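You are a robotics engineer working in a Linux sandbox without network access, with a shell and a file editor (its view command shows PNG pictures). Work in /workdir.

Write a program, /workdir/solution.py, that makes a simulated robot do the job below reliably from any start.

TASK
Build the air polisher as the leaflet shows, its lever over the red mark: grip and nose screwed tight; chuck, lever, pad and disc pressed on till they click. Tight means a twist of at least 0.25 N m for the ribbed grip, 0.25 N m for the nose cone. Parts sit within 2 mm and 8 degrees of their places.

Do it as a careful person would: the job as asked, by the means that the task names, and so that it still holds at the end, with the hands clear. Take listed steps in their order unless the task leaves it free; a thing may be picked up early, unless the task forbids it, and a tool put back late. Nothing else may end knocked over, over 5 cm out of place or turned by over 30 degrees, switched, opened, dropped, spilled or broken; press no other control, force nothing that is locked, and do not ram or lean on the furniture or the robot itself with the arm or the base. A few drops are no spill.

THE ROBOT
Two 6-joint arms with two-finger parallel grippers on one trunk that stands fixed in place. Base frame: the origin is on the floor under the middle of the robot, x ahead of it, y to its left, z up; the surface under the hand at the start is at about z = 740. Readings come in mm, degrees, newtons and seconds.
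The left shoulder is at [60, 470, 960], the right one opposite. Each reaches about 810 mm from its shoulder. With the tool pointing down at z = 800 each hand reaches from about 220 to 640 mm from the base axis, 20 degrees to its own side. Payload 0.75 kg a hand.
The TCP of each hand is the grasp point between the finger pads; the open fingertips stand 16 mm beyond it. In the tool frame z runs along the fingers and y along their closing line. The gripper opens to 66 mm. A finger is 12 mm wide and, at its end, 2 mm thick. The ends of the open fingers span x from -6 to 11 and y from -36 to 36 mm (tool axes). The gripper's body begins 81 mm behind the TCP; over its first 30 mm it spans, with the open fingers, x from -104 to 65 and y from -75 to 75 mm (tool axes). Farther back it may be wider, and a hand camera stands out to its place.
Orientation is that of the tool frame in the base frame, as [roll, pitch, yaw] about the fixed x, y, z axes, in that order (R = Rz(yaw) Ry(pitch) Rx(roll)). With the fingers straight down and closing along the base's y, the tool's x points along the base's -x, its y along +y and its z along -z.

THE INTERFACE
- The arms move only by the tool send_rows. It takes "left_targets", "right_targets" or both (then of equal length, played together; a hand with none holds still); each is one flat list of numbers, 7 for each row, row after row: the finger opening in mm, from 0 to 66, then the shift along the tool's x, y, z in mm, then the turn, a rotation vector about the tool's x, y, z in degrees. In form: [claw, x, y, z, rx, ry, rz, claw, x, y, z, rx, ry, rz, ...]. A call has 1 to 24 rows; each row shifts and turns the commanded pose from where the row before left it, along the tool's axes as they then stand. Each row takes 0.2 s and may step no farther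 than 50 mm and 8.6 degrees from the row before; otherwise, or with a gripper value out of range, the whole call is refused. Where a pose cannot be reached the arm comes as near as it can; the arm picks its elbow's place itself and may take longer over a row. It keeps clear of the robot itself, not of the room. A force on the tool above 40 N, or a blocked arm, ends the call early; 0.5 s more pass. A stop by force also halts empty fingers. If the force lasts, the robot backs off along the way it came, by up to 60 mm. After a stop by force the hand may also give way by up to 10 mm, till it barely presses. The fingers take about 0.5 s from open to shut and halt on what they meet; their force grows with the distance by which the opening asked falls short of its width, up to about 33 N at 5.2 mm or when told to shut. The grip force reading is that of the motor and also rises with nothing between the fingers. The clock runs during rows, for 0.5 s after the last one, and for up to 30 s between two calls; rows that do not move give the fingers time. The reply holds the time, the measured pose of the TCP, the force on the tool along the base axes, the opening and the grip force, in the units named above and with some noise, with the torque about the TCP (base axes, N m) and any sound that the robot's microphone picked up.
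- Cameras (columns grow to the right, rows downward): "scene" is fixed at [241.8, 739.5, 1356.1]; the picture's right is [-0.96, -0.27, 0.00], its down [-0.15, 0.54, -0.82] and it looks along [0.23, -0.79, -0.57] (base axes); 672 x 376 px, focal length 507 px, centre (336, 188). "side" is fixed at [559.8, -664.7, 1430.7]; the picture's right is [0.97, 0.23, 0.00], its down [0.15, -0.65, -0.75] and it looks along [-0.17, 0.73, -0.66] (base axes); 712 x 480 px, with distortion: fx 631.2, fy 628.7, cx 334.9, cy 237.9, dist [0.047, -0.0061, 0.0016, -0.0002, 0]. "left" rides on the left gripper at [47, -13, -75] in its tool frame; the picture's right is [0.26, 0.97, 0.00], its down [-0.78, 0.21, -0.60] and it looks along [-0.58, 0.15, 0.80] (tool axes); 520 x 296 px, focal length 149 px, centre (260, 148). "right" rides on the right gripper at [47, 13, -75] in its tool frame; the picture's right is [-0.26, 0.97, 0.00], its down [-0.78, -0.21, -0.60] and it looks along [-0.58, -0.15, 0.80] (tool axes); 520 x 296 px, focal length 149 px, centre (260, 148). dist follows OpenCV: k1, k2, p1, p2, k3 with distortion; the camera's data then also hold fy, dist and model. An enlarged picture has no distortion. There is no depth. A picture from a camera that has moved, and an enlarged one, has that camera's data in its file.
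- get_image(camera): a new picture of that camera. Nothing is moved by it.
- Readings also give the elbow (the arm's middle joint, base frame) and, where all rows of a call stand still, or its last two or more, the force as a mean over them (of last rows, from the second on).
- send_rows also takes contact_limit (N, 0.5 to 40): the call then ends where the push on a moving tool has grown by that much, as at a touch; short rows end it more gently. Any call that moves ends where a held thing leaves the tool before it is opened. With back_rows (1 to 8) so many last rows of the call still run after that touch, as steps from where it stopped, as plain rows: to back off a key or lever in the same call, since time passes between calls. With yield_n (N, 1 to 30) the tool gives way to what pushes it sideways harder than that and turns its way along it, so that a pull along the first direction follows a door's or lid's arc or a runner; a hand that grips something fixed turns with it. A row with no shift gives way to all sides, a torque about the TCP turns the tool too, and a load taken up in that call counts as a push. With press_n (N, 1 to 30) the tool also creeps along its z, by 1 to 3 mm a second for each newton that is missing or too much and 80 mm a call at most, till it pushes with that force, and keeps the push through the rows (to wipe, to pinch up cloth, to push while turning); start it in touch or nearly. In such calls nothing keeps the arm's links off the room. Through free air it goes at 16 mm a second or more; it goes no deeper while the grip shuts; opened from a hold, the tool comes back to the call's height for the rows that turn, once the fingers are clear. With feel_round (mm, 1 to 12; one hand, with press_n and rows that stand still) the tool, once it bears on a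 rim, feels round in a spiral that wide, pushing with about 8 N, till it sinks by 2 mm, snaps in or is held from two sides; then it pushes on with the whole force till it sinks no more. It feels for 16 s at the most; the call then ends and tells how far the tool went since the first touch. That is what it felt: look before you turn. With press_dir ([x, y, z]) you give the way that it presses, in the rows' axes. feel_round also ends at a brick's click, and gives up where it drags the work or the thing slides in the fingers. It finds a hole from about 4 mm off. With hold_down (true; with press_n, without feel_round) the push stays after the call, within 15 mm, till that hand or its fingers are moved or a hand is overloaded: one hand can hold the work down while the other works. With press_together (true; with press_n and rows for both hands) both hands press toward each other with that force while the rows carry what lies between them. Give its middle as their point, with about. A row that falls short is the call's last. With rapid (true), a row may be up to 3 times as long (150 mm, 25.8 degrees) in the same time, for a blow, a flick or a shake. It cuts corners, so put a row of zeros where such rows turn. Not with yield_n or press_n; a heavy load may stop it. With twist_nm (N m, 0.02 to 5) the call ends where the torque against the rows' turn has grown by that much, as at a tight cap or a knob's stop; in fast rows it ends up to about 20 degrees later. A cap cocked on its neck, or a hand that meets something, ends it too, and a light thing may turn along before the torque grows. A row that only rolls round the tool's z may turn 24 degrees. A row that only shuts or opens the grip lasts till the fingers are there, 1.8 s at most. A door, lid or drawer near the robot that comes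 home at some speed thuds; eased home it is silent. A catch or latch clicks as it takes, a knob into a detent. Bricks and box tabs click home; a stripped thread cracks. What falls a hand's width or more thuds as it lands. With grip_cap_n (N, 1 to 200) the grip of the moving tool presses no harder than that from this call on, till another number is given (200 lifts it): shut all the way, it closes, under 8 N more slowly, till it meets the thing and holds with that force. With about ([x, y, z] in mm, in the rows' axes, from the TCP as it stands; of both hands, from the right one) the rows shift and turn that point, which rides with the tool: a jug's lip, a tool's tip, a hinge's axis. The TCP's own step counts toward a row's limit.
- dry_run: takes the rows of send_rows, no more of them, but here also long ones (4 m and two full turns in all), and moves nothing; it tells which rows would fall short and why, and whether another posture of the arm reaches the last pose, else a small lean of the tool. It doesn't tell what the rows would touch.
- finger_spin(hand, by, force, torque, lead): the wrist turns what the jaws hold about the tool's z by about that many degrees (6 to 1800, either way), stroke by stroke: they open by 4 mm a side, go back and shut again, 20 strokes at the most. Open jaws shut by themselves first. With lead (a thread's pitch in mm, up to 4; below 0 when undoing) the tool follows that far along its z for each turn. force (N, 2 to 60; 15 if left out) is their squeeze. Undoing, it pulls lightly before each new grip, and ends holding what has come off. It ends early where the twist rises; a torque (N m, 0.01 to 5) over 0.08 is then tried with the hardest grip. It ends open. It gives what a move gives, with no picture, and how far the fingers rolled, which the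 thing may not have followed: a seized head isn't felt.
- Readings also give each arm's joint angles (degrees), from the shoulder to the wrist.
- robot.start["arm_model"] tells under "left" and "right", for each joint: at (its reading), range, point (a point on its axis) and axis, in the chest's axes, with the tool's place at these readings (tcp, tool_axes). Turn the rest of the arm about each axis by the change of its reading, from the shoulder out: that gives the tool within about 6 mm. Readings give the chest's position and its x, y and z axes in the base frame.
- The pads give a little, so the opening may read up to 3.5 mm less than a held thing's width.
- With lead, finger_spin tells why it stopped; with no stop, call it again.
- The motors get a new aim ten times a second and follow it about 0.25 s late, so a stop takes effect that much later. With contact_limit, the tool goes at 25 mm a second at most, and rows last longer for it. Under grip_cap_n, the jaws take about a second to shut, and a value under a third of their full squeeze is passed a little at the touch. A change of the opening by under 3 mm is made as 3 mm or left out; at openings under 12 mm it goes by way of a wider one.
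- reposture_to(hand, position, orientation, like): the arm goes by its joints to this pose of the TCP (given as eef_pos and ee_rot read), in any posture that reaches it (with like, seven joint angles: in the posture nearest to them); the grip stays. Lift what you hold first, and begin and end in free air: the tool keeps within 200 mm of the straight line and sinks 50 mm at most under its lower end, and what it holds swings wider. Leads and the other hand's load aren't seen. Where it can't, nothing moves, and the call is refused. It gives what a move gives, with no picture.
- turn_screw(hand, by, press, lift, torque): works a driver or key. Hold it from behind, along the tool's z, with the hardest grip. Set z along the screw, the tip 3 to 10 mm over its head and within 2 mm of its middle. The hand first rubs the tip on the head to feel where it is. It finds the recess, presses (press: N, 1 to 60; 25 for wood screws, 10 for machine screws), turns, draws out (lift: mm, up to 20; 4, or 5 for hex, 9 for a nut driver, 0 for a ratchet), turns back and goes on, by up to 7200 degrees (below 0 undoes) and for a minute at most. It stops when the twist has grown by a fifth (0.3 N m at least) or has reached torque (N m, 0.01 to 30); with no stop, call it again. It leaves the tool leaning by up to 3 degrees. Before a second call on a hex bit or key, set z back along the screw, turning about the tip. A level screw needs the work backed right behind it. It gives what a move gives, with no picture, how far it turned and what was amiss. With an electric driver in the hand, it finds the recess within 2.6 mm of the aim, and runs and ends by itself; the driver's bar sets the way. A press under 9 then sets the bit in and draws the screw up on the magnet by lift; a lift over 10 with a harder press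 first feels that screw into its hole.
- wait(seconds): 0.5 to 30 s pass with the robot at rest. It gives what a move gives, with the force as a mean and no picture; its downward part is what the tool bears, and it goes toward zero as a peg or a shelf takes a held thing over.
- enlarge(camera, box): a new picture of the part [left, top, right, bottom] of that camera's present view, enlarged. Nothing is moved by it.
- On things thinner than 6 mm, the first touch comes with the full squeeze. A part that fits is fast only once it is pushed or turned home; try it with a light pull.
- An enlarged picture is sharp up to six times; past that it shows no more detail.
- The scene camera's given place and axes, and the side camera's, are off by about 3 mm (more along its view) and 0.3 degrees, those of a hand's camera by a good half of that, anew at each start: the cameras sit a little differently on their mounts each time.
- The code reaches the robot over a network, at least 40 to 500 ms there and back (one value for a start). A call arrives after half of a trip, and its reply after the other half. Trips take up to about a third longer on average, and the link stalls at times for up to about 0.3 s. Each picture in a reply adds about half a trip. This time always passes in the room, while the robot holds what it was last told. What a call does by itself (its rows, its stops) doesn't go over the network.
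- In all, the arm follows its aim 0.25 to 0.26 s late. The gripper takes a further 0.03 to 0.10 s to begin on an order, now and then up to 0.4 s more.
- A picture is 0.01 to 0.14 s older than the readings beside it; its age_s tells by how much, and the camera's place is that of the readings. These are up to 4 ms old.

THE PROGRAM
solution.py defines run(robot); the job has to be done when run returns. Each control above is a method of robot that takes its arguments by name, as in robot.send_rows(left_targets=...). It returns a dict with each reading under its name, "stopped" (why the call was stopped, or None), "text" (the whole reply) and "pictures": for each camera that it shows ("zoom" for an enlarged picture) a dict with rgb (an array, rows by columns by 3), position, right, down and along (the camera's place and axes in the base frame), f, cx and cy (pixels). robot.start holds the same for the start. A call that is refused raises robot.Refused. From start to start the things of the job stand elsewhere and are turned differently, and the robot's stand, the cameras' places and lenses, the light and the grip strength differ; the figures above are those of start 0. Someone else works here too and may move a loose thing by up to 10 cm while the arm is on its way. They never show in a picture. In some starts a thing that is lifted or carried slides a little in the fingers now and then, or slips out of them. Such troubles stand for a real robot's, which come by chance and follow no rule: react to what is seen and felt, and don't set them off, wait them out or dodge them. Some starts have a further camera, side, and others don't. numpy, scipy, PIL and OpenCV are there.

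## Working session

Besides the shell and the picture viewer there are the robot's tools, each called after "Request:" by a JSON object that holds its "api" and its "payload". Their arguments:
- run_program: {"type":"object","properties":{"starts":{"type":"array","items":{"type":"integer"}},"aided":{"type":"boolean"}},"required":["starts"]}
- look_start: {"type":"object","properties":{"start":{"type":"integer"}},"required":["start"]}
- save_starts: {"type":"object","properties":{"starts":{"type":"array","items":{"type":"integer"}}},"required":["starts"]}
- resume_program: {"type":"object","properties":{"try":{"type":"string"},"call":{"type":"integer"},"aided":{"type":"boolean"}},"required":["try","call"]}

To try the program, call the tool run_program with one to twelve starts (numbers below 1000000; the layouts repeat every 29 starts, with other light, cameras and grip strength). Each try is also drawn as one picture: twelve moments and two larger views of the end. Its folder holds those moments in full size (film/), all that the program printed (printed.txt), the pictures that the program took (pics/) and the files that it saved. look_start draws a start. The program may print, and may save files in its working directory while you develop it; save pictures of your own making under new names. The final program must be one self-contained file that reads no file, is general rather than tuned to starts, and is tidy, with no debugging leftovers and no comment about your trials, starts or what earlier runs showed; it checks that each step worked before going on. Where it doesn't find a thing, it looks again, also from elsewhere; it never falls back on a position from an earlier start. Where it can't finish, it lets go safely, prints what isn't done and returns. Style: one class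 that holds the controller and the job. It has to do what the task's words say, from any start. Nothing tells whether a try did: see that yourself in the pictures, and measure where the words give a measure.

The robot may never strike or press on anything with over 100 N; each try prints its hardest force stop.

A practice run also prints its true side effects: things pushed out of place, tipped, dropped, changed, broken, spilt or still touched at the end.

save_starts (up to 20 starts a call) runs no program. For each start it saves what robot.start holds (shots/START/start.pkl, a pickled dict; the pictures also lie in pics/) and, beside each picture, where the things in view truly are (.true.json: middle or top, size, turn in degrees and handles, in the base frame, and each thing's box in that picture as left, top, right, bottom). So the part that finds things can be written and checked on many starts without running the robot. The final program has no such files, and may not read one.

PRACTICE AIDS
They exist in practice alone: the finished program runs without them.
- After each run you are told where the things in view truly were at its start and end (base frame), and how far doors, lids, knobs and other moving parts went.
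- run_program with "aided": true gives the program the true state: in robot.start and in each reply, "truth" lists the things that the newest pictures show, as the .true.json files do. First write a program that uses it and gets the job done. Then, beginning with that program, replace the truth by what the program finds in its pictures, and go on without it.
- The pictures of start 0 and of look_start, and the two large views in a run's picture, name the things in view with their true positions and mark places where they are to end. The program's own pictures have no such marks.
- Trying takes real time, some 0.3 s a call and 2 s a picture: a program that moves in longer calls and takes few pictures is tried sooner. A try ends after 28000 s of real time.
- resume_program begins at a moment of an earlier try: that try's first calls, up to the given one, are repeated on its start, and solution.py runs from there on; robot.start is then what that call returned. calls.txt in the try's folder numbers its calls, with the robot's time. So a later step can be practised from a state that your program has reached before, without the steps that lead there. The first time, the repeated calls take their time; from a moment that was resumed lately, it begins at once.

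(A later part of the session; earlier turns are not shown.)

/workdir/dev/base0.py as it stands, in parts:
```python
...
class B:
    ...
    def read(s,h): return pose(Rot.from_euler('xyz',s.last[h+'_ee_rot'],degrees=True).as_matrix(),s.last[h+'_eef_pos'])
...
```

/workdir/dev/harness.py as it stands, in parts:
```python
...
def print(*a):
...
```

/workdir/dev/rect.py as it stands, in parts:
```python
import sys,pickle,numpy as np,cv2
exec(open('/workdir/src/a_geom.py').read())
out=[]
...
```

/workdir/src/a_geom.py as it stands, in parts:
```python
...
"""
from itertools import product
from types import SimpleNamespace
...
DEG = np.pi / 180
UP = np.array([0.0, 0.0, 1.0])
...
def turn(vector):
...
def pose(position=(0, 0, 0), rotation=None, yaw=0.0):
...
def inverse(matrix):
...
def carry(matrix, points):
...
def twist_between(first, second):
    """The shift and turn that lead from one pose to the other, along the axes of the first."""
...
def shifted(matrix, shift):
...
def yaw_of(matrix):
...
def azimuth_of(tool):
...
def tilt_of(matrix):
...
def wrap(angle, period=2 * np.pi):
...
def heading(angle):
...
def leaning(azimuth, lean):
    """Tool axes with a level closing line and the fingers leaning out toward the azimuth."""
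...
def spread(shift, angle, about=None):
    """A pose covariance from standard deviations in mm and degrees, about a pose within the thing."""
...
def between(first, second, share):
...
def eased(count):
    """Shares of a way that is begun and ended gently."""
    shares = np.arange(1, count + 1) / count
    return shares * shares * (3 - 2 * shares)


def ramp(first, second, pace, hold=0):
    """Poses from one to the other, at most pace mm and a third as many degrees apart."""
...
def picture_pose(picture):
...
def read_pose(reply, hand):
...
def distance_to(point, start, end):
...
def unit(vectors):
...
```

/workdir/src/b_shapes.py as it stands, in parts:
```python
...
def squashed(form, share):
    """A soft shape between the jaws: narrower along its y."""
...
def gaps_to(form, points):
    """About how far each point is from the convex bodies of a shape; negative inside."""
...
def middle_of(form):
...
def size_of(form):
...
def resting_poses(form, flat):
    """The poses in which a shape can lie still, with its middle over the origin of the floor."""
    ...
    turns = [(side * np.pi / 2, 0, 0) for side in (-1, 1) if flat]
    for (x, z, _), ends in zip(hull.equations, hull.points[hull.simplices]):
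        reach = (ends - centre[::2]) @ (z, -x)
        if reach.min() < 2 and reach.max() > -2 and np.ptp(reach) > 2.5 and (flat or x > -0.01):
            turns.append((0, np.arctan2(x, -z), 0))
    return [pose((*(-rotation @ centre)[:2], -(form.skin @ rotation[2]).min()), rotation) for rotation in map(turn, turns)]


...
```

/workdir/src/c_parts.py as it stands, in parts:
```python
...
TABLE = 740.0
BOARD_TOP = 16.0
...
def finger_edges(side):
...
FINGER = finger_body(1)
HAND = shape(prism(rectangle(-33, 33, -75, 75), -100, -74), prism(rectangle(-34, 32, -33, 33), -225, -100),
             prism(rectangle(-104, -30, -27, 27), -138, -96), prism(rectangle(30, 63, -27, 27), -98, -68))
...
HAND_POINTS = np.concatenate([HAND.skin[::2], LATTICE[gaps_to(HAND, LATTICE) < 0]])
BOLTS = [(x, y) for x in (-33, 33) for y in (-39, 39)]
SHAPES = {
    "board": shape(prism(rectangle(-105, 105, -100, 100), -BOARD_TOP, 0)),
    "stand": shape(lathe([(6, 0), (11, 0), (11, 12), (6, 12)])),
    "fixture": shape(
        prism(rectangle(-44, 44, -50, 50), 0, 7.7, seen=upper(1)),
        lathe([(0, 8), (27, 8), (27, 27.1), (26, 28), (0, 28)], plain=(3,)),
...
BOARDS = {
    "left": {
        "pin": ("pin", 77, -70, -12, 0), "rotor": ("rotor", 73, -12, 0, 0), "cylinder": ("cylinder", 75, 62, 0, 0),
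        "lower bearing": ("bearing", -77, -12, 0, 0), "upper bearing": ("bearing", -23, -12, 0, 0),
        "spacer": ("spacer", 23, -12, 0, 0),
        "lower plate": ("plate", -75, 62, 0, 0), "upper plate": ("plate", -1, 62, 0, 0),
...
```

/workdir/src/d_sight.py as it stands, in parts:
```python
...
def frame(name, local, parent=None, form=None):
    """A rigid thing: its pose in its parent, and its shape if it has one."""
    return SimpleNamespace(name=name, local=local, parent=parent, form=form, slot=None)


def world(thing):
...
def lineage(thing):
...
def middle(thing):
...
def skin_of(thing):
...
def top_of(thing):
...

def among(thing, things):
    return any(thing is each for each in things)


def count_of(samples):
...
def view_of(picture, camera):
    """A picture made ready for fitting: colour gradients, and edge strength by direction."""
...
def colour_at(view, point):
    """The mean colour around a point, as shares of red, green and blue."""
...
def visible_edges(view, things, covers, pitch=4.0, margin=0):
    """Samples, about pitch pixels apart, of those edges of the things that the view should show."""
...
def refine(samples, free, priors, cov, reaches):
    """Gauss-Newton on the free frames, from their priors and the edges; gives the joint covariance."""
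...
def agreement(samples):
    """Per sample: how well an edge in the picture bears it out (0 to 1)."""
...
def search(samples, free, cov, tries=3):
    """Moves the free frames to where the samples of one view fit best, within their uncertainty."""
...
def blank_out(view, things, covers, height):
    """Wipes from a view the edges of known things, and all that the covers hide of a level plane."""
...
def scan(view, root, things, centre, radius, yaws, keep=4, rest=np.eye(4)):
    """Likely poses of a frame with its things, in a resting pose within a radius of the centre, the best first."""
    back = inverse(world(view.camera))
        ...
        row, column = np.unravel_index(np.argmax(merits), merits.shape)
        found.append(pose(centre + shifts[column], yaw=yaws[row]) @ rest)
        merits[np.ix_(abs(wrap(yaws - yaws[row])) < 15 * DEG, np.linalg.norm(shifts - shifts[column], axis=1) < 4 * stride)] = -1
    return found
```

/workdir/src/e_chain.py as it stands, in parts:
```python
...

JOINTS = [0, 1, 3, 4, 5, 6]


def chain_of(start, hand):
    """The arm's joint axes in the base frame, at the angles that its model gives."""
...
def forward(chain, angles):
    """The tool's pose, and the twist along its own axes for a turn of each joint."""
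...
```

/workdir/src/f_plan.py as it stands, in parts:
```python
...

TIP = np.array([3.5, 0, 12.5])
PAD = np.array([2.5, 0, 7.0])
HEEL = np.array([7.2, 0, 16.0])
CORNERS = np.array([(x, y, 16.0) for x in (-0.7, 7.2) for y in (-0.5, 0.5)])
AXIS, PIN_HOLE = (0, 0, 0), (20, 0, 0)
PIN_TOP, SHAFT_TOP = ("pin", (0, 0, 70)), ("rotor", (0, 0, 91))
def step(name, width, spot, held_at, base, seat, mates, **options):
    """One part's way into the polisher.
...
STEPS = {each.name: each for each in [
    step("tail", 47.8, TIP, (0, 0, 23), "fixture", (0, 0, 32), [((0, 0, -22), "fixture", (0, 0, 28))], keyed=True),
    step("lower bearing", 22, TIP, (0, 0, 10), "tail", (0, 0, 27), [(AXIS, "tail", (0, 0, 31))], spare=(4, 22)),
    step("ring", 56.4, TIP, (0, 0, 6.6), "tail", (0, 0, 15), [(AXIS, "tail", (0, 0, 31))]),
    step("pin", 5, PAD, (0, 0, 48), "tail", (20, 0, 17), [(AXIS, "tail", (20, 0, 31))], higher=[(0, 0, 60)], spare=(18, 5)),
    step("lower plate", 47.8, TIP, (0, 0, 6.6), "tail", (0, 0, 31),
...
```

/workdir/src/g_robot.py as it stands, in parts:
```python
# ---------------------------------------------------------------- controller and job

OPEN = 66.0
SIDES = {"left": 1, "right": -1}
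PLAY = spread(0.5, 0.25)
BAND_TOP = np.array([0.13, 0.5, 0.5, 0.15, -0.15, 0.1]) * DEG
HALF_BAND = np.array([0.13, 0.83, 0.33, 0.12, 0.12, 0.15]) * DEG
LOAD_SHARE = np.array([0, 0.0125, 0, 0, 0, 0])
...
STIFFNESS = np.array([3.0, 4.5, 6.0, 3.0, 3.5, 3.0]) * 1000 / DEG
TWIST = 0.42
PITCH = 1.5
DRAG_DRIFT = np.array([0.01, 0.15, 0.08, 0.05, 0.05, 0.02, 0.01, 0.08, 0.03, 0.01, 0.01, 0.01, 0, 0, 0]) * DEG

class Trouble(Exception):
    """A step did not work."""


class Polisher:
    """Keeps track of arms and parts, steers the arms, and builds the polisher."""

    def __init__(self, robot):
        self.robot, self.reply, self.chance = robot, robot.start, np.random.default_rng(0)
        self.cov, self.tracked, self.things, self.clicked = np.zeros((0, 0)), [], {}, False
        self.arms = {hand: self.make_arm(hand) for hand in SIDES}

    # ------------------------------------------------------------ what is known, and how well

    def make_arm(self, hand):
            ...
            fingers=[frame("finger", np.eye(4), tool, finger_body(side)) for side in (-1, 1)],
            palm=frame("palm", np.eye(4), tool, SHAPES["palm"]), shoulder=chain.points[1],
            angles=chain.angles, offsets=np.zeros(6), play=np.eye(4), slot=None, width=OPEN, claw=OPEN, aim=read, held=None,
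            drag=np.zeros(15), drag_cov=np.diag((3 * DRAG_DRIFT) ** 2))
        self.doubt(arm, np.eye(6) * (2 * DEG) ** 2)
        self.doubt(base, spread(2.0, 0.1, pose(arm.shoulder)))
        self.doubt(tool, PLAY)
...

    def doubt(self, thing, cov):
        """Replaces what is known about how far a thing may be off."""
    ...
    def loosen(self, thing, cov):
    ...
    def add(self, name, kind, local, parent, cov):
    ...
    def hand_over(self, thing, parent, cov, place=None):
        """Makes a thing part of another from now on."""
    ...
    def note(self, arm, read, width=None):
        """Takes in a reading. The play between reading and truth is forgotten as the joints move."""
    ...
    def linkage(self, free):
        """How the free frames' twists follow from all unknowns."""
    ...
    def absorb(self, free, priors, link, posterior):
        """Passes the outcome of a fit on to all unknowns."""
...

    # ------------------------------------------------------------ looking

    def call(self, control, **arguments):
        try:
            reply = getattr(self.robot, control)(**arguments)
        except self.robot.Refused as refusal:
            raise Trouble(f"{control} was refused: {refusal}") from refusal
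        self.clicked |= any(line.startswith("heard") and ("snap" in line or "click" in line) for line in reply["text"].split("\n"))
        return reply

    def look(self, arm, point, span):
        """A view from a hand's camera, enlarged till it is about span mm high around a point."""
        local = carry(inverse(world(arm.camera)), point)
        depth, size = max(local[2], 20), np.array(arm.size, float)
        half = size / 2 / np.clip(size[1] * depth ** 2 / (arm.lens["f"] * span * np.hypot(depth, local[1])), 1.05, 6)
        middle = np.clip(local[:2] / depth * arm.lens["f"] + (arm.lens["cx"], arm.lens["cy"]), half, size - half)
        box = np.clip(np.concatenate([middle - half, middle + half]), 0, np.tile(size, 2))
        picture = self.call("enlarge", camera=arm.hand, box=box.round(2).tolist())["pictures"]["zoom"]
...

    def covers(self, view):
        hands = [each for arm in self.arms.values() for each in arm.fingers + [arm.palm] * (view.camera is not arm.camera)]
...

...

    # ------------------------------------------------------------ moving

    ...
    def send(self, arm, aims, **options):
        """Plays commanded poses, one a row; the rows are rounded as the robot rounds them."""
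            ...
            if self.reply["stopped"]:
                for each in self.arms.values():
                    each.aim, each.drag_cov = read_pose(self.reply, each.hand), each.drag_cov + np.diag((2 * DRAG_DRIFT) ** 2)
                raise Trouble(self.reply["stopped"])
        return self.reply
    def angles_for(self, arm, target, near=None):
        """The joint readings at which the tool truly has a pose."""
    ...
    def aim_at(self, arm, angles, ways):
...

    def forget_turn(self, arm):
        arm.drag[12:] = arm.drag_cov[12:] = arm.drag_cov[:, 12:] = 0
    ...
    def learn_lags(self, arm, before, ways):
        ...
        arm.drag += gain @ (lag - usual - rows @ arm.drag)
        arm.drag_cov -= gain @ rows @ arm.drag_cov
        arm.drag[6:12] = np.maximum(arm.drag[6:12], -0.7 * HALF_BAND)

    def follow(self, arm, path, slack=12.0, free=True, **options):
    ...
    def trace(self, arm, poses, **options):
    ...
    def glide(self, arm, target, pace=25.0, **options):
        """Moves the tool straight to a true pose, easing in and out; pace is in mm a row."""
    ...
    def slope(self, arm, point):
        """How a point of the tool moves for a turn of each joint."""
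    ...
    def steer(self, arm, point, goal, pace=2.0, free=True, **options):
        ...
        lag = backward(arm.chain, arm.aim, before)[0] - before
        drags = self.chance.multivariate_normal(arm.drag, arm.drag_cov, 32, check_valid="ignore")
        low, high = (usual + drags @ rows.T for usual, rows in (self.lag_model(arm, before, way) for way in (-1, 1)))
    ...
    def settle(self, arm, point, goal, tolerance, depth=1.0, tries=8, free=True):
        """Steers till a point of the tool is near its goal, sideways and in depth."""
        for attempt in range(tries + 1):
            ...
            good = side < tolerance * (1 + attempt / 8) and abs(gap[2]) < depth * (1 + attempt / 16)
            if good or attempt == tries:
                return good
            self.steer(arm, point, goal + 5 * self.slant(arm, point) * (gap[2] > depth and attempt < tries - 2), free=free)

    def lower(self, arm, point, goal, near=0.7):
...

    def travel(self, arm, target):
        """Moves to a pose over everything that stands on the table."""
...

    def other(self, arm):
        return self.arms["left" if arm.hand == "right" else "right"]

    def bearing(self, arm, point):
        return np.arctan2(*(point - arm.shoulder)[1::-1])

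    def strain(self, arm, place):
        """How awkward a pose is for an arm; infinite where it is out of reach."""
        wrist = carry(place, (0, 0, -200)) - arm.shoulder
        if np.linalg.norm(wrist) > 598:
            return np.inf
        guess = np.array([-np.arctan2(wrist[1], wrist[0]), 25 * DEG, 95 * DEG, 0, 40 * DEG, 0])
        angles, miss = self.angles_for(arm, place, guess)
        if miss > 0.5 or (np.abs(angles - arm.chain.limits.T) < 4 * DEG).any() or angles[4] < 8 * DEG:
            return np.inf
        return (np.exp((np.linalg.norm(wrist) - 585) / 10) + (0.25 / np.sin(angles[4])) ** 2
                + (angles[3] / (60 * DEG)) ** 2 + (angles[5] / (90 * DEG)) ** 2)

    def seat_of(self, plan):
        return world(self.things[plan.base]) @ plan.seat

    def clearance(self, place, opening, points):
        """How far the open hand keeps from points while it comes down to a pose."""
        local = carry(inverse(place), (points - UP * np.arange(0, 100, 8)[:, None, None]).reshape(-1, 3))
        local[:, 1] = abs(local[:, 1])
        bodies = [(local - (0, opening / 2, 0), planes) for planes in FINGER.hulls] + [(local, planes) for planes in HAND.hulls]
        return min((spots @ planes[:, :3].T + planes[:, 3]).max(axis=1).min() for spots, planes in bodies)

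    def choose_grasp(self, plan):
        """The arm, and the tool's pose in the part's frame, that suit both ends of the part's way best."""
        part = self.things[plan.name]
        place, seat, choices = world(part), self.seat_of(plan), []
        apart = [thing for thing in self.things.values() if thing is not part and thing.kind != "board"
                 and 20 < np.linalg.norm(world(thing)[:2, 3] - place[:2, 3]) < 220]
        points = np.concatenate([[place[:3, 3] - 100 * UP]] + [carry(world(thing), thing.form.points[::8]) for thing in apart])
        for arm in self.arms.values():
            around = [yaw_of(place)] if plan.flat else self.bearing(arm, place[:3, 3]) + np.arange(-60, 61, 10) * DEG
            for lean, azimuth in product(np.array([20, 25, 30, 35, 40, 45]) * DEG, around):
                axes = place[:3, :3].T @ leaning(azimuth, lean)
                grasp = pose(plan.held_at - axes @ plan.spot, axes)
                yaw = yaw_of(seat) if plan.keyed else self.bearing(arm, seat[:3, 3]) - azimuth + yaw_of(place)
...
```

View /workdir/dev/m1.png

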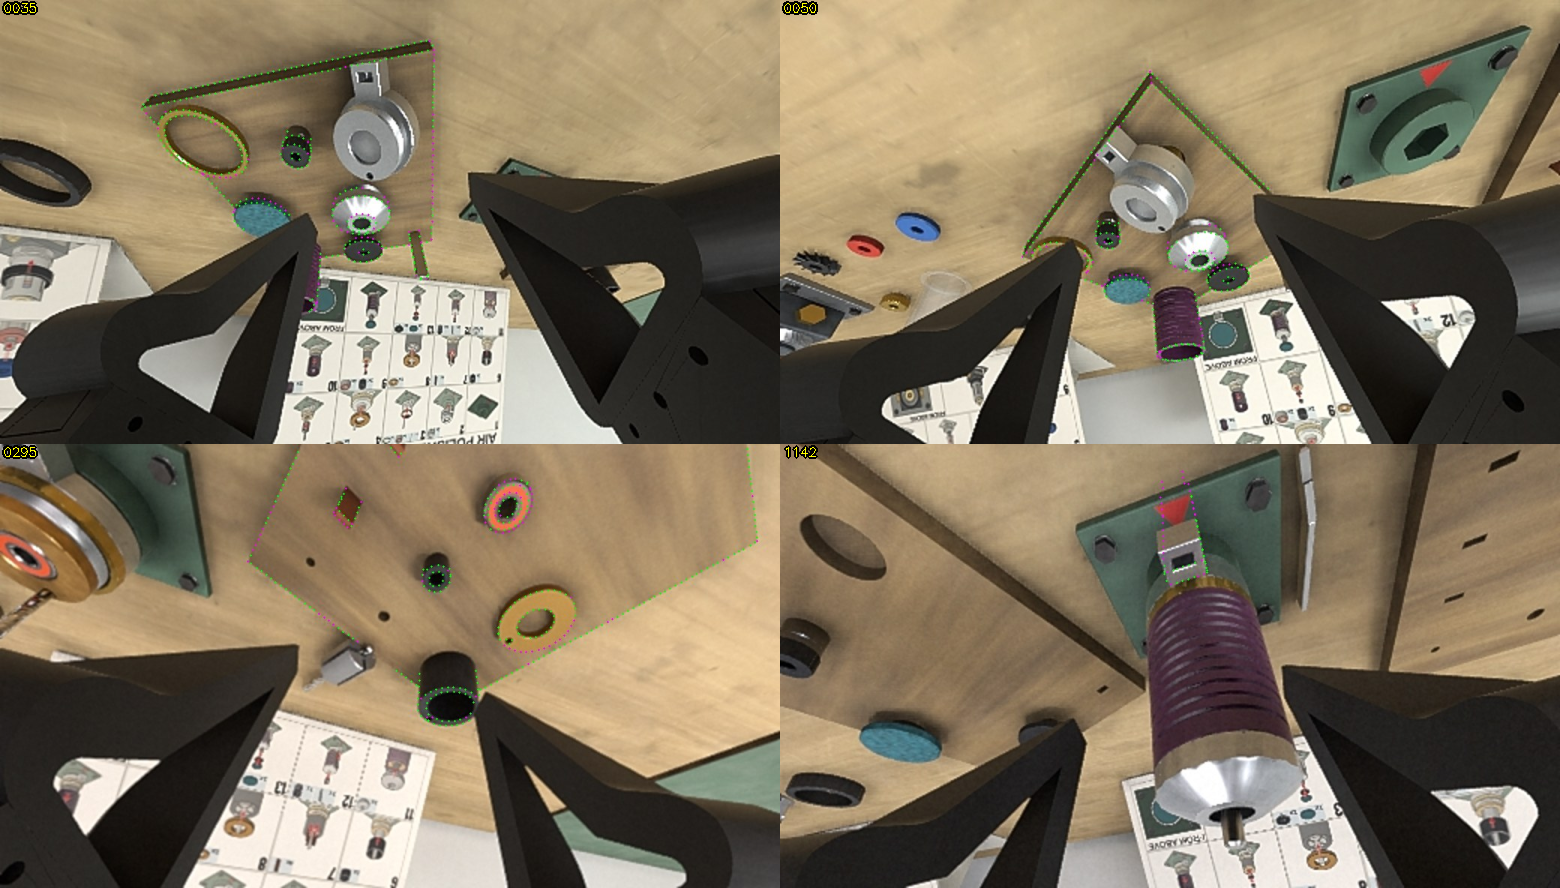

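```bash
cd /workdir && python - <<'E'
p='src/b_shapes.py'; s=open(p).read()
s=s.replace('''    for (x, z, _), ends in zip(hull.equations, hull.points[hull.simplices]):
        reach = (ends - centre[::2]) @ (z, -x)
        if reach.min() < 2 and reach.max() > -2 and np.ptp(reach) > 2.5 and (flat or x > -0.01):
''','''    for (x, z, offset), ends in zip(hull.equations, hull.points[hull.simplices]):
        reach, height = (ends - centre[::2]) @ (z, -x), -offset - centre[::2] @ (x, z)
        if reach.min() < 2 and reach.max() > -2 and np.ptp(reach) > 0.5 * height and (flat or x > -0.01):
''')
open(p,'w').write(s)

p='src/d_sight.py'; s=open(p).read()
s=s.replace("form=form, slot=None)","form=form, slot=None, lost=False)")
s=s.replace('''def among(thing, things):''','''def level_spread(thing, shift, angle):
    """A covariance of a thing's pose, along the base axes and about its middle."""
    return spread(shift, angle, pose(middle_of(thing.form), world(thing)[:3, :3].T))


def among(thing, things):''')
open(p,'w').write(s)

p='src/e_chain.py'; s=open(p).read()
s=s.replace('''JOINTS = [0, 1, 3, 4, 5, 6]
''','''JOINTS = [0, 1, 3, 4, 5, 6]
WRIST = (0, 0, -200)
REACH = 598.0
''')
open(p,'w').write(s)

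p='src/c_parts.py'; s=open(p).read()
s=s.replace('''BOLTS = [''','''CORNERS = np.array([(x, y, 16.0) for x in (-0.7, 7.2) for y in (-0.5, 0.5)])
BOLTS = [''')
s+='''def hand_points(opening):
    finger = FINGER.skin + (0, opening / 2, 0)
    return np.concatenate([HAND_POINTS, finger, finger * (1, -1, 1)])


def hand_gap(points, opening):
    """How near points (in the tool frame) come to the hand."""
    points = np.column_stack([points[:, 0], abs(points[:, 1]), points[:, 2]])
    return min(gaps_to(HAND, points).min(), gaps_to(FINGER, points - (0, opening / 2, 0)).min())


def clearance(place, opening, points):
    """How near points come to the hand while it comes down to a pose."""
    return hand_gap(carry(inverse(place), (points - UP * np.arange(0, 100, 8)[:, None, None]).reshape(-1, 3)), opening)


'''
s=s.replace("}\n\ndef hand_points","}\n\n\ndef hand_points").replace("}\ndef hand_points","}\n\n\ndef hand_points")
open(p,'w').write(s)

p='src/f_plan.py'; s=open(p).read()
s=s.replace('''CORNERS = np.array([(x, y, 16.0) for x in (-0.7, 7.2) for y in (-0.5, 0.5)])
''','')
s=s.replace('''(0, 0, 28))], keyed=True),''','''(0, 0, 28))],
         keyed=True, spare=(7, 55.8)),''')
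s=s.rstrip('\n')+'''


def hold_of(plan, axes, cost=0.0, **changes):
    """A step with a way to hold its part; grasp is the tool's pose in the part's frame."""
    hold = SimpleNamespace(**{**vars(plan), "passing": False, "cost": cost, **changes})
    hold.grasp, hold.opening = pose(hold.held_at - axes @ hold.spot, axes), min(OPEN, hold.width + 20)
    return hold


def usual_holds(plan, arm):
    """The holds from which a part can be put in."""
    azimuths = (0, 180)[:1 + plan.name.startswith("vane")] if plan.flat else range(0, 360, 10)
    return [hold_of(plan, leaning(azimuth * DEG, lean * DEG), ((lean - 30) / 15) ** 2 + 2 * rank, arm=arm, held_at=np.array(point))
            for azimuth, lean, (rank, point) in product(azimuths, range(20, 46, 5), enumerate([plan.held_at, *plan.higher]))]


def spare_holds(plan, arm, up):
    """Holds from any side, for a part whose frame has the given way up; the other hand has to take it from them."""
    azimuths = np.arange(4) * np.pi / 2 if plan.flat else np.arctan2(up[1], up[0]) + np.arange(0, 360, 15) * DEG
    return [hold_of(plan, leaning(azimuth, lean * DEG) @ turn(UP * roll), arm=arm, passing=True, spot=PAD,
                    held_at=UP * plan.spare[0], width=plan.width if plan.flat and abs(np.sin(azimuth)) < 0.5 else plan.spare[1])
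            for azimuth, lean, roll in product(azimuths, range(15, 180, 15), (0, np.pi))]


def cheapest(holds, surcharge):
    """The hold whose cost and surcharge are least together; None where all are infinite."""
    best, least = None, np.inf
    for hold in sorted(holds, key=lambda hold: hold.cost):
        if hold.cost < least and (total := hold.cost + surcharge(hold)) < least:
            best, least = hold, total
    return best and SimpleNamespace(**{**vars(best), "cost": least})


'''
s=s.replace("TIP = np.array","OPEN = 66.0\nTIP = np.array")
open(p,'w').write(s)

old=open('src/g_robot.py').read()
def part(a,b): return old[old.index(a):old.index(b)]
head='''# ---------------------------------------------------------------- controller and job

SIDES = {"left": 1, "right": -1}
SEEN = 0.25
AROUND = np.arange(0, 360, 6) * DEG
LEVEL = spread((40, 40, 0.3), (0.03, 0.03, 20))
'''+part("PLAY = spread","class Trouble")+'''class Trouble(Exception):
    """A step did not work."""


class Polisher:
    """Keeps track of arms and parts, steers the arms, and builds the polisher."""

    def __init__(self, robot):
        self.robot, self.reply, self.chance = robot, robot.start, np.random.default_rng(0)
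        self.cov, self.tracked, self.things, self.clicked = np.zeros((0, 0)), [], {}, False
        self.arms = {hand: self.make_arm(hand) for hand in SIDES}

'''
know=part("    # ------------------------------------------------------------ what is known","    # ------------------------------------------------------------ looking")
know=know.replace('SHAPES["palm"]','HAND').replace('''aim=read, held=None,
            drag=np.zeros(15), drag_cov=np.diag((3 * DRAG_DRIFT) ** 2))
''','''aim=read,
            held=None, hold=None)
        self.forget_lags(arm)
''')
know+='''    def memory(self):
        return (self.cov.copy(), [(thing, thing.parent, thing.local) for thing in self.tracked],
                [(arm, arm.offsets, arm.play, arm.tool.local) for arm in self.arms.values()])

    def recall(self, memory):
        self.cov = memory[0].copy()
        for thing, parent, local in memory[1]:
            thing.parent, thing.local = parent, local
        for arm, offsets, play, local in memory[2]:
            arm.offsets, arm.play, arm.tool.local = offsets, play, local

    def known(self, but=None):
        return [thing for thing in self.things.values() if thing is not but and not thing.lost]

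    def standing_on(self, base, but=None):
        return [thing for thing in self.things.values() if among(base, lineage(thing)) and thing is not but]

    def stack(self, but=None):
        return self.standing_on(self.things["fixture"], but)

    def floor_at(self, point):
        """The height of the table, or of the board or the fixture's plate that lies there."""
        for name, half, top in (("left board", (105, 100), 0), ("right board", (105, 100), 0), ("fixture", (44, 50), 8)):
            place = world(self.things[name])
            if (abs(carry(inverse(place), point)[:2]) < half).all():
                return place[2, 3] + top
        return TABLE

'''
look='''    # ------------------------------------------------------------ looking

    def call(self, control, **arguments):
        try:
            reply = getattr(self.robot, control)(**arguments)
        except self.robot.Refused as refusal:
            raise Trouble(f"{control} was refused: {refusal}") from refusal
        heard = " ".join(line for line in reply["text"].split("\\n") if line.startswith("heard"))
        self.clicked = (self.clicked or "snap" in heard or "click" in heard) and "pop" not in heard
        return reply

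'''+part("    def look(self","    def covers(").replace("middle = np.clip","centre = np.clip").replace("[middle - half, middle + half]","[centre - half, centre + half]")+'''    def hands_in(self, view):
        return [each for arm in self.arms.values() for each in arm.fingers + [arm.palm] * (view.camera is not arm.camera)]

    def edges_in(self, view, things):
        return visible_edges(view, things, self.hands_in(view) + self.known())

    def fit(self, view, things, seek=True, begin=None, bare=False):
        """Fits things to a view, and gives how well they agree with it; where they are not seen nothing is changed.

        With begin, a thing and a pose, the fit sets out from there. With bare, nothing is taken to hide the things.
        """
        edges = lambda: visible_edges(view, things, []) if bare else self.edges_in(view, things)
        free = []
        for each in lineage(view.camera) + [each for thing in things for each in lineage(thing)]:
            if each.slot is not None and not among(each, free):
                free.append(each)
        priors = {id(thing): thing.local for thing in free}
        if begin is not None:
            begin[0].local = begin[1]
        samples = edges()
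        if count_of(samples) < 12:
            return 0.0
        shown = lineage(view.camera) + [each for sample in samples for each in lineage(sample.thing)]
        free = [thing for thing in free if among(thing, shown)]
        return 0.0

'''
open('src/g_robot.py','w').write(head+know)
open('/tmp/look_old.txt','w').write(look)
E
cat >> src/g_robot.py <<'E'
    # ------------------------------------------------------------ looking

    def call(self, control, **arguments):
        try:
            reply = getattr(self.robot, control)(**arguments)
        except self.robot.Refused as refusal:
            raise Trouble(f"{control} was refused: {refusal}") from refusal
        heard = " ".join(line for line in reply["text"].split("\n") if line.startswith("heard"))
        self.clicked = (self.clicked or "snap" in heard or "click" in heard) and "pop" not in heard
        return reply

    def look(self, arm, point, span):
        """A view from a hand's camera, enlarged till it is about span mm high around a point."""
        local = carry(inverse(world(arm.camera)), point)
        depth, size = max(local[2], 20), np.array(arm.size, float)
        half = size / 2 / np.clip(size[1] * depth ** 2 / (arm.lens["f"] * span * np.hypot(depth, local[1])), 1.05, 6)
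        centre = np.clip(local[:2] / depth * arm.lens["f"] + (arm.lens["cx"], arm.lens["cy"]), half, size - half)
        box = np.clip(np.concatenate([centre - half, centre + half]), 0, np.tile(size, 2))
        picture = self.call("enlarge", camera=arm.hand, box=box.round(2).tolist())["pictures"]["zoom"]
        self.note(arm, picture_pose(picture) @ inverse(arm.mount))
        return view_of(picture, arm.camera)

    def both_look(self, arm, point, span):
        return [self.look(eye, point, span) for eye in (arm, self.other(arm))]

    def hands_in(self, view):
        return [each for arm in self.arms.values() for each in arm.fingers + [arm.palm] * (view.camera is not arm.camera)]

    def covers(self, view):
        return self.hands_in(view) + self.known()

    def fit(self, view, things, seek=True, covers=None, begin=None):
        """Fits things to a view and gives how well they agree with it; where they are not seen, nothing is changed.

        With begin, the fit sets out from that pose of the first thing, however far it is from what was known.
        """
        covers = self.covers(view) if covers is None else covers
        samples = visible_edges(view, things, covers)
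        if count_of(samples) < 12:
            return 0.0
        free = []
        for each in lineage(view.camera) + [each for sample in samples for each in lineage(sample.thing)]:
            if each.slot is not None and not among(each, free):
                free.append(each)
        link, priors = self.linkage(free), [thing.local for thing in free]
        prior = link @ self.cov @ link.T
        if begin is not None:
            things[0].local = begin
        if seek:
            search(samples, free, prior)
        else:
            refine(samples, free, priors, prior, (4, 3, 2, 1.5))
        samples = visible_edges(view, [sample.thing for sample in samples], covers)
        posterior = refine(samples, free, priors, prior, (1.5, 1, 1))
        score = agreement(samples).mean() if count_of(samples) >= 12 else 0.0
        if score >= SEEN:
            self.absorb(free, priors, link, posterior)
        else:
            for thing, first in zip(free, priors):
                thing.local = first
        return score

    def weigh(self, views, things, seek=True, handicap=0.0):
        """Fits things to the views in turn: the best view's score, the agreement of all edges, and what is then known."""
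        score = max([self.fit(view, things, seek) for view in views])
        edges = agreement([sample for view in views for sample in visible_edges(view, things, self.covers(view))])
        return SimpleNamespace(score=score, mean=edges.sum() / (len(edges) + 1), evidence=(edges - 0.15 - handicap).sum(),
                               count=len(edges), memory=self.memory())

    def adopt(self, outcomes):
        best = max(outcomes, key=lambda outcome: (outcome.score >= SEEN, outcome.evidence))
        self.recall(best.memory)
        return best

    def refit(self, views, things, loose, wide, good):
        """Fits things to views; where they agree less than well, tries whether a frame is off by far more."""
        before = self.memory()
        outcomes = [self.weigh(views, things)]
        for order in [views, views[::-1]][:len(views) * (outcomes[0].mean < good)]:
            self.recall(before)
            self.loosen(loose, wide)
            outcomes.append(self.weigh(order, things, handicap=0.04))
        return self.adopt(outcomes).score

    def pick_guess(self, views, root, guesses, cov, seek=False):
        """Fits a thing, with all that stands on it, from the guessed pose that the views bear out best."""
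        before, outcomes = self.memory(), []
        for guess in guesses:
            self.recall(before)
            self.hand_over(root, root.parent, cov, guess)
            outcomes.append(self.weigh(views, self.standing_on(root), seek))
        return self.adopt(outcomes)

    def locate(self, view, root, centre, radius, yaws=AROUND):
        """Looks for a thing, with all that stands on it, anywhere within a radius."""
        before = self.memory()
        found = self.pick_guess([view], root, scan(view, root, self.standing_on(root), centre, radius, yaws), LEVEL).score >= SEEN
        if not found:
            self.recall(before)
        return found

    def find(self, arm, root, span, radius, yaws=AROUND):
        """Locates a thing from where the hand is, else from other sides. Gives the view, and what was known before it."""
        centre = world(root)[:3, 3]
        for swerve in (None, 0, 30, -30):
            if swerve is not None:
                self.watch(arm, centre + UP * 150, 150, swerve * DEG)
            view, before = self.look(arm, centre - (radius / 5, 0, 0), span), self.memory()
            if self.locate(view, root, centre, radius, yaws):
                return view, before
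        raise Trouble(f"the {root.name} is not to be seen")

    def calibrate(self, arm):
        """Finds how the camera sits on its mount, from the fingers in its picture."""
        edges = [frame("finger", np.eye(4), finger, finger_edges(side)) for finger, side in zip(arm.fingers, (-1, 1))]
        self.fit(self.look(arm, carry(world(arm.tool), (-12, 0, -5)), 90), edges, covers=[])

    def survey(self):
        """Finds the two boards and the fixture between them, and how the arms stand to each other."""
        self.things, (left, right) = {}, self.arms.values()
        for arm in (left, right):
            self.park(arm)
            self.calibrate(arm)
            board = self.add(arm.hand + " board", "board", pose((450, arm.side * 190, TABLE + BOARD_TOP)), None, LEVEL)
            for name, (kind, x, y, z, yaw) in BOARDS[arm.hand].items():
                self.add(name, kind, pose((x, y, z), yaw=yaw * DEG), board, spread((0.6, 0.6, 0.15), (0.2, 0.2, 1)))
            self.find(arm, board, 400, 150)
        centre = np.mean([self.things[hand + " board"].local[:3, 3] for hand in SIDES], axis=0) + (30, 0, -BOARD_TOP)
        fixture = self.add("fixture", "fixture", pose(centre), None, LEVEL)
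        for arm in (left, right):
            self.watch(arm, centre + UP * 90, 150)
        view, _ = self.find(left, fixture, 260, 120)
        ends = [colour_at(view, carry(world(fixture), (x, 0, 8))) @ (1, -1, 0) for x in (-37, 37)]
        if ends[1] > ends[0]:
            self.pick_guess([view], fixture, [world(fixture) @ pose(yaw=np.pi)], LEVEL)
        view, before = self.find(right, fixture, 220, 70, yaw_of(world(fixture)) + np.arange(-16, 17, 4) * DEG)
        seen = inverse(world(view.camera)) @ world(fixture)
        self.recall(before)
        if self.fit(view, [fixture], seek=False, begin=world(view.camera) @ seen) < SEEN:
            raise Trouble("the two hands do not agree on where the fixture is")
        for view in self.both_look(left, world(fixture)[:3, 3], 200):
            self.fit(view, self.known())
        return True

E
python - <<'E'
old=open('/workdir/dev/old/src_030/g_robot.py').read()
def part(a,b): return old[old.index(a):old.index(b)]
mv=part("    # ------------------------------------------------------------ moving","    def travel(")
def rep(s,a,b):
    assert a in s,a
    return s.replace(a,b)
mv=rep(mv,'''    def forget_turn(self, arm):''','''    def forget_lags(self, arm):
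        arm.drag, arm.drag_cov = np.zeros(15), np.diag((3 * DRAG_DRIFT) ** 2)

    def forget_turn(self, arm):''')
mv=rep(mv,'''                for each in self.arms.values():
                    each.aim, each.drag_cov = read_pose(self.reply, each.hand), each.drag_cov + np.diag((2 * DRAG_DRIFT) ** 2)
''','''                for each in self.arms.values():
                    each.aim = read_pose(self.reply, each.hand)
''')
mv=rep(mv,'''        arm.drag_cov -= gain @ rows @ arm.drag_cov
''','''        arm.drag_cov -= gain @ rows @ arm.drag_cov
        arm.drag_cov = (arm.drag_cov + arm.drag_cov.T) / 2
''')
mv=rep(mv,'''        shares = np.arange(1, count + 1) / count
        self.trace(arm, [between(start, target, share * share * (3 - 2 * share)) for share in shares], **options)
''','''        self.trace(arm, [between(start, target, share) for share in eased(count)], **options)
''')
mv=rep(mv,'''self.chance.multivariate_normal(arm.drag, arm.drag_cov, 32, check_valid="ignore")''','''arm.drag + self.chance.standard_normal((32, 15)) @ np.linalg.cholesky(arm.drag_cov + 1e-10 * np.eye(15)).T''')
mv=rep(mv,'''            if good or attempt == tries:
                return good
''','''            if free and attempt >= 2 and np.linalg.norm(gap) > 9:
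                raise Trouble(f"something holds the {arm.hand} hand back")
            if good or attempt == tries:
                return np.linalg.norm(gap)
''').replace('"""Steers till a point of the tool is near its goal, sideways and in depth."""','"""Steers till a point of the tool is near its goal, sideways and in depth. Gives the gap that is left."""')
mv+='''    def other(self, arm):
        return self.arms["left" if arm.hand == "right" else "right"]

    def bearing(self, arm, point):
        return np.arctan2(*(point - arm.shoulder)[1::-1])

    def posture(self, arm, place):
        """The joint readings for a pose, with the wrist bent its usual way; None where it is out of reach."""
        wrist = carry(place, WRIST) - arm.shoulder
        if np.linalg.norm(wrist) > REACH + 0.5:
            return None
        angles, miss = self.angles_for(arm, place, np.array([-np.arctan2(wrist[1], wrist[0]), 25 * DEG, 95 * DEG, 0, 40 * DEG, 0]))
        if wrap(angles[4]) < 0:
            angles, miss = self.angles_for(arm, place, angles * (1, 1, 1, 1, -1, 1) + (0, 0, 0, np.pi, 0, np.pi))
        angles[3:] = wrap(angles[3:])
        low, high = arm.chain.limits.T
        return angles if miss < 0.5 and angles[4] > 5 * DEG and (low + 3 * DEG < angles).all() and (angles < high - 3 * DEG).all() else None

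    def strain(self, arm, place):
        """How awkward a pose is for an arm; infinite where it is out of reach."""
        angles = self.posture(arm, place)
        if angles is None:
            return np.inf
        limits = np.exp(1 - np.abs(angles - arm.chain.limits.T).min() / (4 * DEG))
        return (np.exp((np.linalg.norm(carry(place, WRIST) - arm.shoulder) - 585) / 10) + (0.25 / np.sin(angles[4])) ** 2
                + (angles[3] / (60 * DEG)) ** 2 + (angles[5] / (90 * DEG)) ** 2 + 4 * limits)

    def ceiling(self, start, end, radius):
        """The height of the tallest thing that stands near the way between two poses."""
        held = [arm.held for arm in self.arms.values()]
        return max([TABLE + 40] + [top_of(thing) for thing in self.known() if not among(thing, held)
                                   and distance_to(middle(thing)[:2], start[:2, 3], end[:2, 3]) < radius])

    def underside(self, arm, place):
        """The lowest height of a hand and its load at a pose."""
        load = [] if arm.held is None else [carry(arm.held.local, arm.held.form.skin)]
        return carry(place, np.concatenate([hand_points(arm.width), *load]))[:, 2].min()

    def raised(self, arm, place, height):
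        """A pose lifted till hand and load are over a height, and drawn in as far as the arm's reach asks."""
        place = shifted(place, UP * max(0, height - self.underside(arm, place)))
        wrist = carry(place, WRIST) - arm.shoulder
        beyond = np.hypot(*wrist[:2]) - np.sqrt(max(REACH ** 2 - wrist[2] ** 2, 0))
        return shifted(place, -max(0, beyond) * unit(wrist * (1, 1, 0)))

    def sweep(self, arm, target, height):
        """Moves to a far pose joint by joint, with hand and load over a height."""
        first, last = arm.angles, self.posture(arm, target)
        if last is None:
            raise Trouble(f"a place is out of the {arm.hand} arm's reach")
        span = max(np.linalg.norm(target[:3, 3] - world(arm.tool)[:3, 3]) / 30, np.abs(last - first).max() / (6 * DEG))
        poses = [arm.base.local @ forward(arm.chain, first + share * (last - first) + arm.offsets)[0] @ arm.play
                 for share in eased(int(1.5 * span) + 2)]
        self.trace(arm, [self.raised(arm, place, height) for place in poses])

    def travel(self, arm, target, height=0.0):
        """Moves to a pose over everything that stands on the table, and over a given height."""
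        start = world(arm.tool)
        height = max(height, self.ceiling(start, target, 130) + 18)
        if self.underside(arm, start) < height - 3:
            self.glide(arm, self.raised(arm, start, height))
        self.sweep(arm, self.raised(arm, target, height), height - 4)
        if self.underside(arm, target) < height:
            self.glide(arm, self.raised(arm, target, 0))

    def stand_by(self, arm, target):
        arm.claw = OPEN
        if (abs(twist_between(world(arm.tool), target)) > [10] * 3 + [6 * DEG] * 3).any():
            self.travel(arm, target)

    def park(self, arm):
        self.stand_by(arm, pose((300, arm.side * 210, 980), leaning(-arm.side * 10 * DEG, 25 * DEG)))

    def watch(self, arm, point, back=135, swerve=0.0):
        """Sets a free hand where its camera sees a point."""
        azimuth = self.bearing(arm, point) + swerve
        target = self.raised(arm, pose(point - back * heading(azimuth) + UP * 75, leaning(azimuth, 28 * DEG)), TABLE + 118)
        self.stand_by(arm, self.raised(arm, target, self.ceiling(target, target, 110) + 12))

    def watch_beside(self, arm, point, back, azimuth):
        """The same, well off the azimuth from which the other hand works."""
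        apart = arm.side * (azimuth - self.bearing(arm, point))
        self.watch(arm, point, back, -arm.side * np.clip(85 * DEG - apart, 0, 35 * DEG))

    def draw_back(self, arm):
        """Opens the jaws a little, takes them up and back from what was between them, and opens them wide."""
        self.grip(arm, min(OPEN, max(arm.claw, arm.width + 16 * (arm.claw == 0))))
        self.glide(arm, self.raised(arm, shifted(world(arm.tool), UP * 28 - 22 * heading(azimuth_of(world(arm.tool)))), 0), pace=8)
        self.grip(arm, OPEN)

'''
open('/workdir/src/g_robot.py','a').write(mv)
E
cat >> src/g_robot.py <<'E'
    # ------------------------------------------------------------ finding a part that has strayed

    def suspects(self, arm, part, spot):
        """Poses in which a part may be lying near a spot, by the edges that nothing else accounts for."""
        view, found = self.look(arm, spot, 260), []
        self.refit([view], self.known(), arm.tool, spread(4, 1), 0.3)
        blank_out(view, self.known(), [each for each in self.covers(view) if not each.name.endswith("board")], spot[2])
        for rest in resting_poses(part.form, STEPS[part.name].flat):
            for merit, guess in zip(*scan(view, part, [part], spot, 125, AROUND, 3, rest, merits=True)):
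                centre = carry(guess, middle_of(part.form))
                ray = centre - world(view.camera)[:3, 3]
                found.append((merit, shifted(guess, ray / ray[2] * (self.floor_at(centre) - spot[2]))))
        return [guess for _, guess in sorted(found, key=lambda pair: -pair[0])[:4]]

    def inspect(self, arm, part, guesses):
        """Fits a lost part to close views of both hands, from guesses that lie near each other."""
        centres = [carry(guess, middle_of(part.form)) for guess in guesses]
        views = self.both_look(arm, np.mean(centres, axis=0), 45 + size_of(part.form) + np.ptp(centres, axis=0).max())
        for view in views:
            blank_out(view, self.known(), self.hands_in(view), TABLE)
        part.local = guesses[0]
        outcome = self.pick_guess(views, part, guesses, level_spread(part, 4, (9, 9, 7)), seek=True)
        if outcome.score >= SEEN and STEPS[part.name].keyed and not STEPS[part.name].flat:
            spins = [part.local @ pose(yaw=angle) for angle in AROUND[::3]]
            outcome = self.pick_guess(views, part, spins, spread(1.5, (3, 3, 10)))
        return outcome

    def seek(self, part):
        """Finds a part that has been moved or has fallen: from several sides, then farther out."""
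        last, centre = world(part), middle(part) * (1, 1, 0) + UP * (TABLE + 8)
        falls = [shifted(last, -UP * drop) for drop in np.arange(0, skin_of(part)[:, 2].min() - TABLE + 5, 8)]
        spots = [centre] * 3 + [centre + 150 * heading(angle) for angle in AROUND[::10]]
        self.hand_over(part, None, LEVEL)
        for index, (spot, swerve) in enumerate(zip(spots, cycle((0, 30 * DEG, -30 * DEG)))):
            arm = self.arms["left" if spot[1] > 0 else "right"]
            self.watch(self.other(arm), spot + UP * 100, 220)
            self.watch(arm, spot + UP * 100, 100, swerve)
            groups = [[guess] for eye in (arm, self.other(arm)) for guess in self.suspects(eye, part, spot)]
            before, outcomes = self.memory(), []
            for guesses in groups + [falls[::-1][k:k + 5] for k in range(0, len(falls) * (index < 3), 5)]:
                outcomes.append(self.inspect(arm, part, guesses))
                self.recall(before)
            outcomes = [outcome for outcome in outcomes if outcome.mean > SEEN and outcome.count > 60]
            if outcomes:
                self.adopt(outcomes)
                part.lost = False
                return self.park(self.other(arm))
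        part.local = last
        raise Trouble(f"the {part.name} is not to be seen")

    def follow_board(self, arm, part):
        """Makes sure of the board that a missing part should stand on. Tells whether the part has moved with it."""
        board = lineage(part)[-1]
        if board.kind != "board":
            return False
        self.watch(arm, world(board)[:3, 3] + UP * 130, 110)
        view = self.look(arm, world(board)[:3, 3], 320)
        self.refit([view], self.standing_on(board, part), board, spread((5, 5, 0), (0, 0, 3)), 0.3) < SEEN and self.locate(
            view, board, world(board)[:3, 3], 120)
        return self.see_part(arm, part, 130)

    # ------------------------------------------------------------ taking a part

    def seat_of(self, plan):
        return world(self.things[plan.base]) @ plan.seat

    def upright(self, hold, grasp):
        """How a held part is to be turned when it is put in."""
        seat = self.seat_of(hold)
        if not hold.keyed:
            return pose(yaw=self.bearing(hold.arm, seat[:3, 3]) - azimuth_of(grasp))
        return pose(yaw=yaw_of(seat) + np.pi * (hold.name.startswith("vane") and grasp[0, 2] < 0))

    def seat_strain(self, hold):
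        return self.strain(hold.arm, shifted(self.upright(hold, hold.grasp), self.seat_of(hold)[:3, 3]) @ hold.grasp)

    def off_floor(self, holds, place):
        """Those holds that come from above at a part's pose, each made so shallow that the fingertips spare the floor."""
        for hold in holds:
            axes, point = place[:3, :3] @ hold.grasp[:3, :3], carry(place, hold.held_at)
            if axes[2, 2] > -0.63 or abs(axes[2, 1]) > 0.4:
                continue
            floor = self.floor_at(point)
            tips = point[2] + ((CORNERS - hold.spot) @ axes[2]).min() - abs(axes[2, 1]) * hold.opening / 2
            spot = hold.spot - axes[2] * (1, 0, 1) * max(0, floor + np.clip(point[2] - floor - 3.2, -0.7, 1.5) - tips)
            turned = np.hypot(*(axes[:2, 1] - heading(self.bearing(hold.arm, point) + np.pi / 2)[:2]))
            cost = hold.cost + 3 * (hold.arm.side * point[1] < -40) + (axes[2, 1] / 0.15) ** 2 + turned ** 2 / 2
            if spot[2] < 14.6 and abs(spot[0] - 3.2) < 4:
                yield hold_of(hold, hold.grasp[:3, :3], cost + max(0, spot[2] - 12.5), spot=spot, passing=hold.passing)

    def meeting(self, hold, grasp):
        """How the other hand can take a part from a spare hold, with the place where they meet; None if it cannot."""
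        giver, taker = hold.arm, self.other(hold.arm)
        hand = carry(grasp, hand_points(hold.width + 14))
        hand = hand[np.linalg.norm(hand[:, :2], axis=1) < 170]
        places = [pose((330, giver.side * y, 1030), yaw=yaw * DEG) for y, yaw in product((-30, 50), range(0, 360, 15))]
        places = [(place, self.strain(giver, place @ grasp)) for place in places]
        takes = [take for take in usual_holds(STEPS[hold.name], taker) if take.flat or take.grasp[2, 2] > -0.87]
        takes = [(take, cost + np.exp(2 - gap / 2)) for take in takes
                 if (cost := self.seat_strain(take)) < 20 and (gap := clearance(take.grasp, take.opening, hand)) > 1]
        pairs = [SimpleNamespace(**{**vars(take), "place": place, "cost": take.cost + first + second + (turned / 0.7) ** 2})
                 for (place, first), (take, second) in product(places, takes)
                 if abs(turned := wrap(azimuth_of(place @ take.grasp) - self.bearing(taker, place[:3, 3]))) < 70 * DEG]
        return cheapest(pairs, lambda pair: self.strain(taker, pair.place @ pair.grasp))

    def choose_hold(self, plan):
        """The arm and the hold that suit both ends of a part's way best; else one from which to pass it on."""
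        part = self.things[plan.name]
        place, centre, mounted = world(part), middle(part), among(part, self.stack())
        points = np.concatenate([skin_of(thing) for thing in self.known(part)])
        points = points[(np.linalg.norm(points[:, :2] - centre[:2], axis=1) < 200) & (points[:, 2] > self.floor_at(centre) + 2)]
        points = np.vstack([points[:0] if mounted else points, centre - UP * 100])

        def risk(hold):
            cost = self.strain(hold.arm, place @ hold.grasp)
            gap = clearance(place @ hold.grasp, hold.opening, points) if cost < np.inf else 0
            return cost + np.exp(2 - gap / 2) if gap > -2 else np.inf

        holds = [hold for arm in self.arms.values() for hold in self.off_floor(usual_holds(plan, arm), place)]
        best = cheapest(holds, lambda hold: cost + 2 * self.seat_strain(hold) if (cost := risk(hold)) < np.inf else cost)
        if best is None or best.cost > 40:
            holds = [hold for arm in self.arms.values() for hold in self.off_floor(spare_holds(plan, arm, place[2, :3]), place)
                     if hand_gap(carry(inverse(hold.grasp), part.form.skin), hold.width + 6) > 1]
            costs = [hold.cost + risk(hold) for hold in holds]
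            for index in np.argsort(costs)[:20]:
                if costs[index] < (best.cost - 20 if best else np.inf) and self.meeting(holds[index], holds[index].grasp):
                    return holds[index]
        if best is None:
            raise Trouble(f"the {plan.name} is out of reach")
        return best

    def see_part(self, arm, part, span):
        """Looks at a part that stands by itself, with what is around it."""
        view = self.look(arm, middle(part), span)
        if part.parent is not None:
            self.fit(view, self.standing_on(lineage(part)[-1], part))
        return self.refit([view], [part], part, level_spread(part, (4, 4, 0.5), (1, 1, 5)), 0.3) >= SEEN

    def reach_for(self, plan):
        """Brings an open hand over a part, and follows the part if it has been moved."""
        part = self.things[plan.name]
        for _ in range(4):
            if part.lost:
                self.seek(part)
            hold, known = self.choose_hold(plan), world(part)
            arm, other = hold.arm, self.other(hold.arm)
            if hold.passing or other.side * known[1, 3] > 40 or np.linalg.norm((world(other.tool) - known)[:2, 3]) < 120:
                self.park(other)
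            arm.claw = OPEN
            self.travel(arm, self.raised(arm, known @ hold.grasp, top_of(part) + 24))
            if not among(part, self.stack()):
                self.loosen(lineage(part)[-1], level_spread(lineage(part)[-1], (1, 1, 0), (0, 0, 0.5)))
            self.loosen(part, level_spread(part, (1.5, 1.5, 0), (0.3, 0.3, 2)))
            part.lost = not (self.see_part(arm, part, 150) or self.follow_board(arm, part))
            if not part.lost and np.linalg.norm((world(arm.tool) - world(part) @ hold.grasp)[:2, 3]) < 20:
                return hold
        raise Trouble(f"the {plan.name} is not where it was seen")

    def grips(self, hold):
        soft = hold.squeeze and hold.width > 20
        return max(0.7, hold.width - (10 if soft else 5)) < hold.arm.width < hold.width + 2

    def close_on(self, hold):
        """Takes a part in the jaws."""
        arm, part = hold.arm, self.things[hold.name]
        arm.claw = hold.opening
        self.glide(arm, shifted(world(part) @ hold.grasp, UP * 9))
        if not self.see_part(arm, part, 40 + size_of(part.form) * 0.8):
            raise Trouble(f"the {hold.name} is not where it was seen")
        self.settle(arm, hold.spot, carry(world(part), hold.held_at) + UP * 3, 1.0, 2.0)
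        if self.settle(arm, hold.spot, carry(world(part), hold.held_at), 0.5, 0.9, tries=4 if hold.passing else 8) > 4:
            raise Trouble(f"the jaws do not get round the {hold.name}")
        self.grip(arm, 0.0, hold.squeeze)
        if not self.grips(hold):
            raise Trouble(f"the {hold.name} is not in the jaws")

    def take_up(self, hold):
        """Makes the part in the jaws ride with the hand."""
        arm, part = hold.arm, self.things[hold.name]
        if hold.squeeze and not hold.passing:
            part.local = part.local @ pose(yaw=azimuth_of(inverse(world(part)) @ world(arm.tool)))
            part.form = squashed(part.form, (arm.width + 0.5) / hold.width)
        local = inverse(world(arm.tool)) @ world(part)
        axes = turn(np.cross(local[:3, :3] @ hold.grasp[:3, 1], (0, 1, 0)) * hold.flat) @ local[:3, :3]
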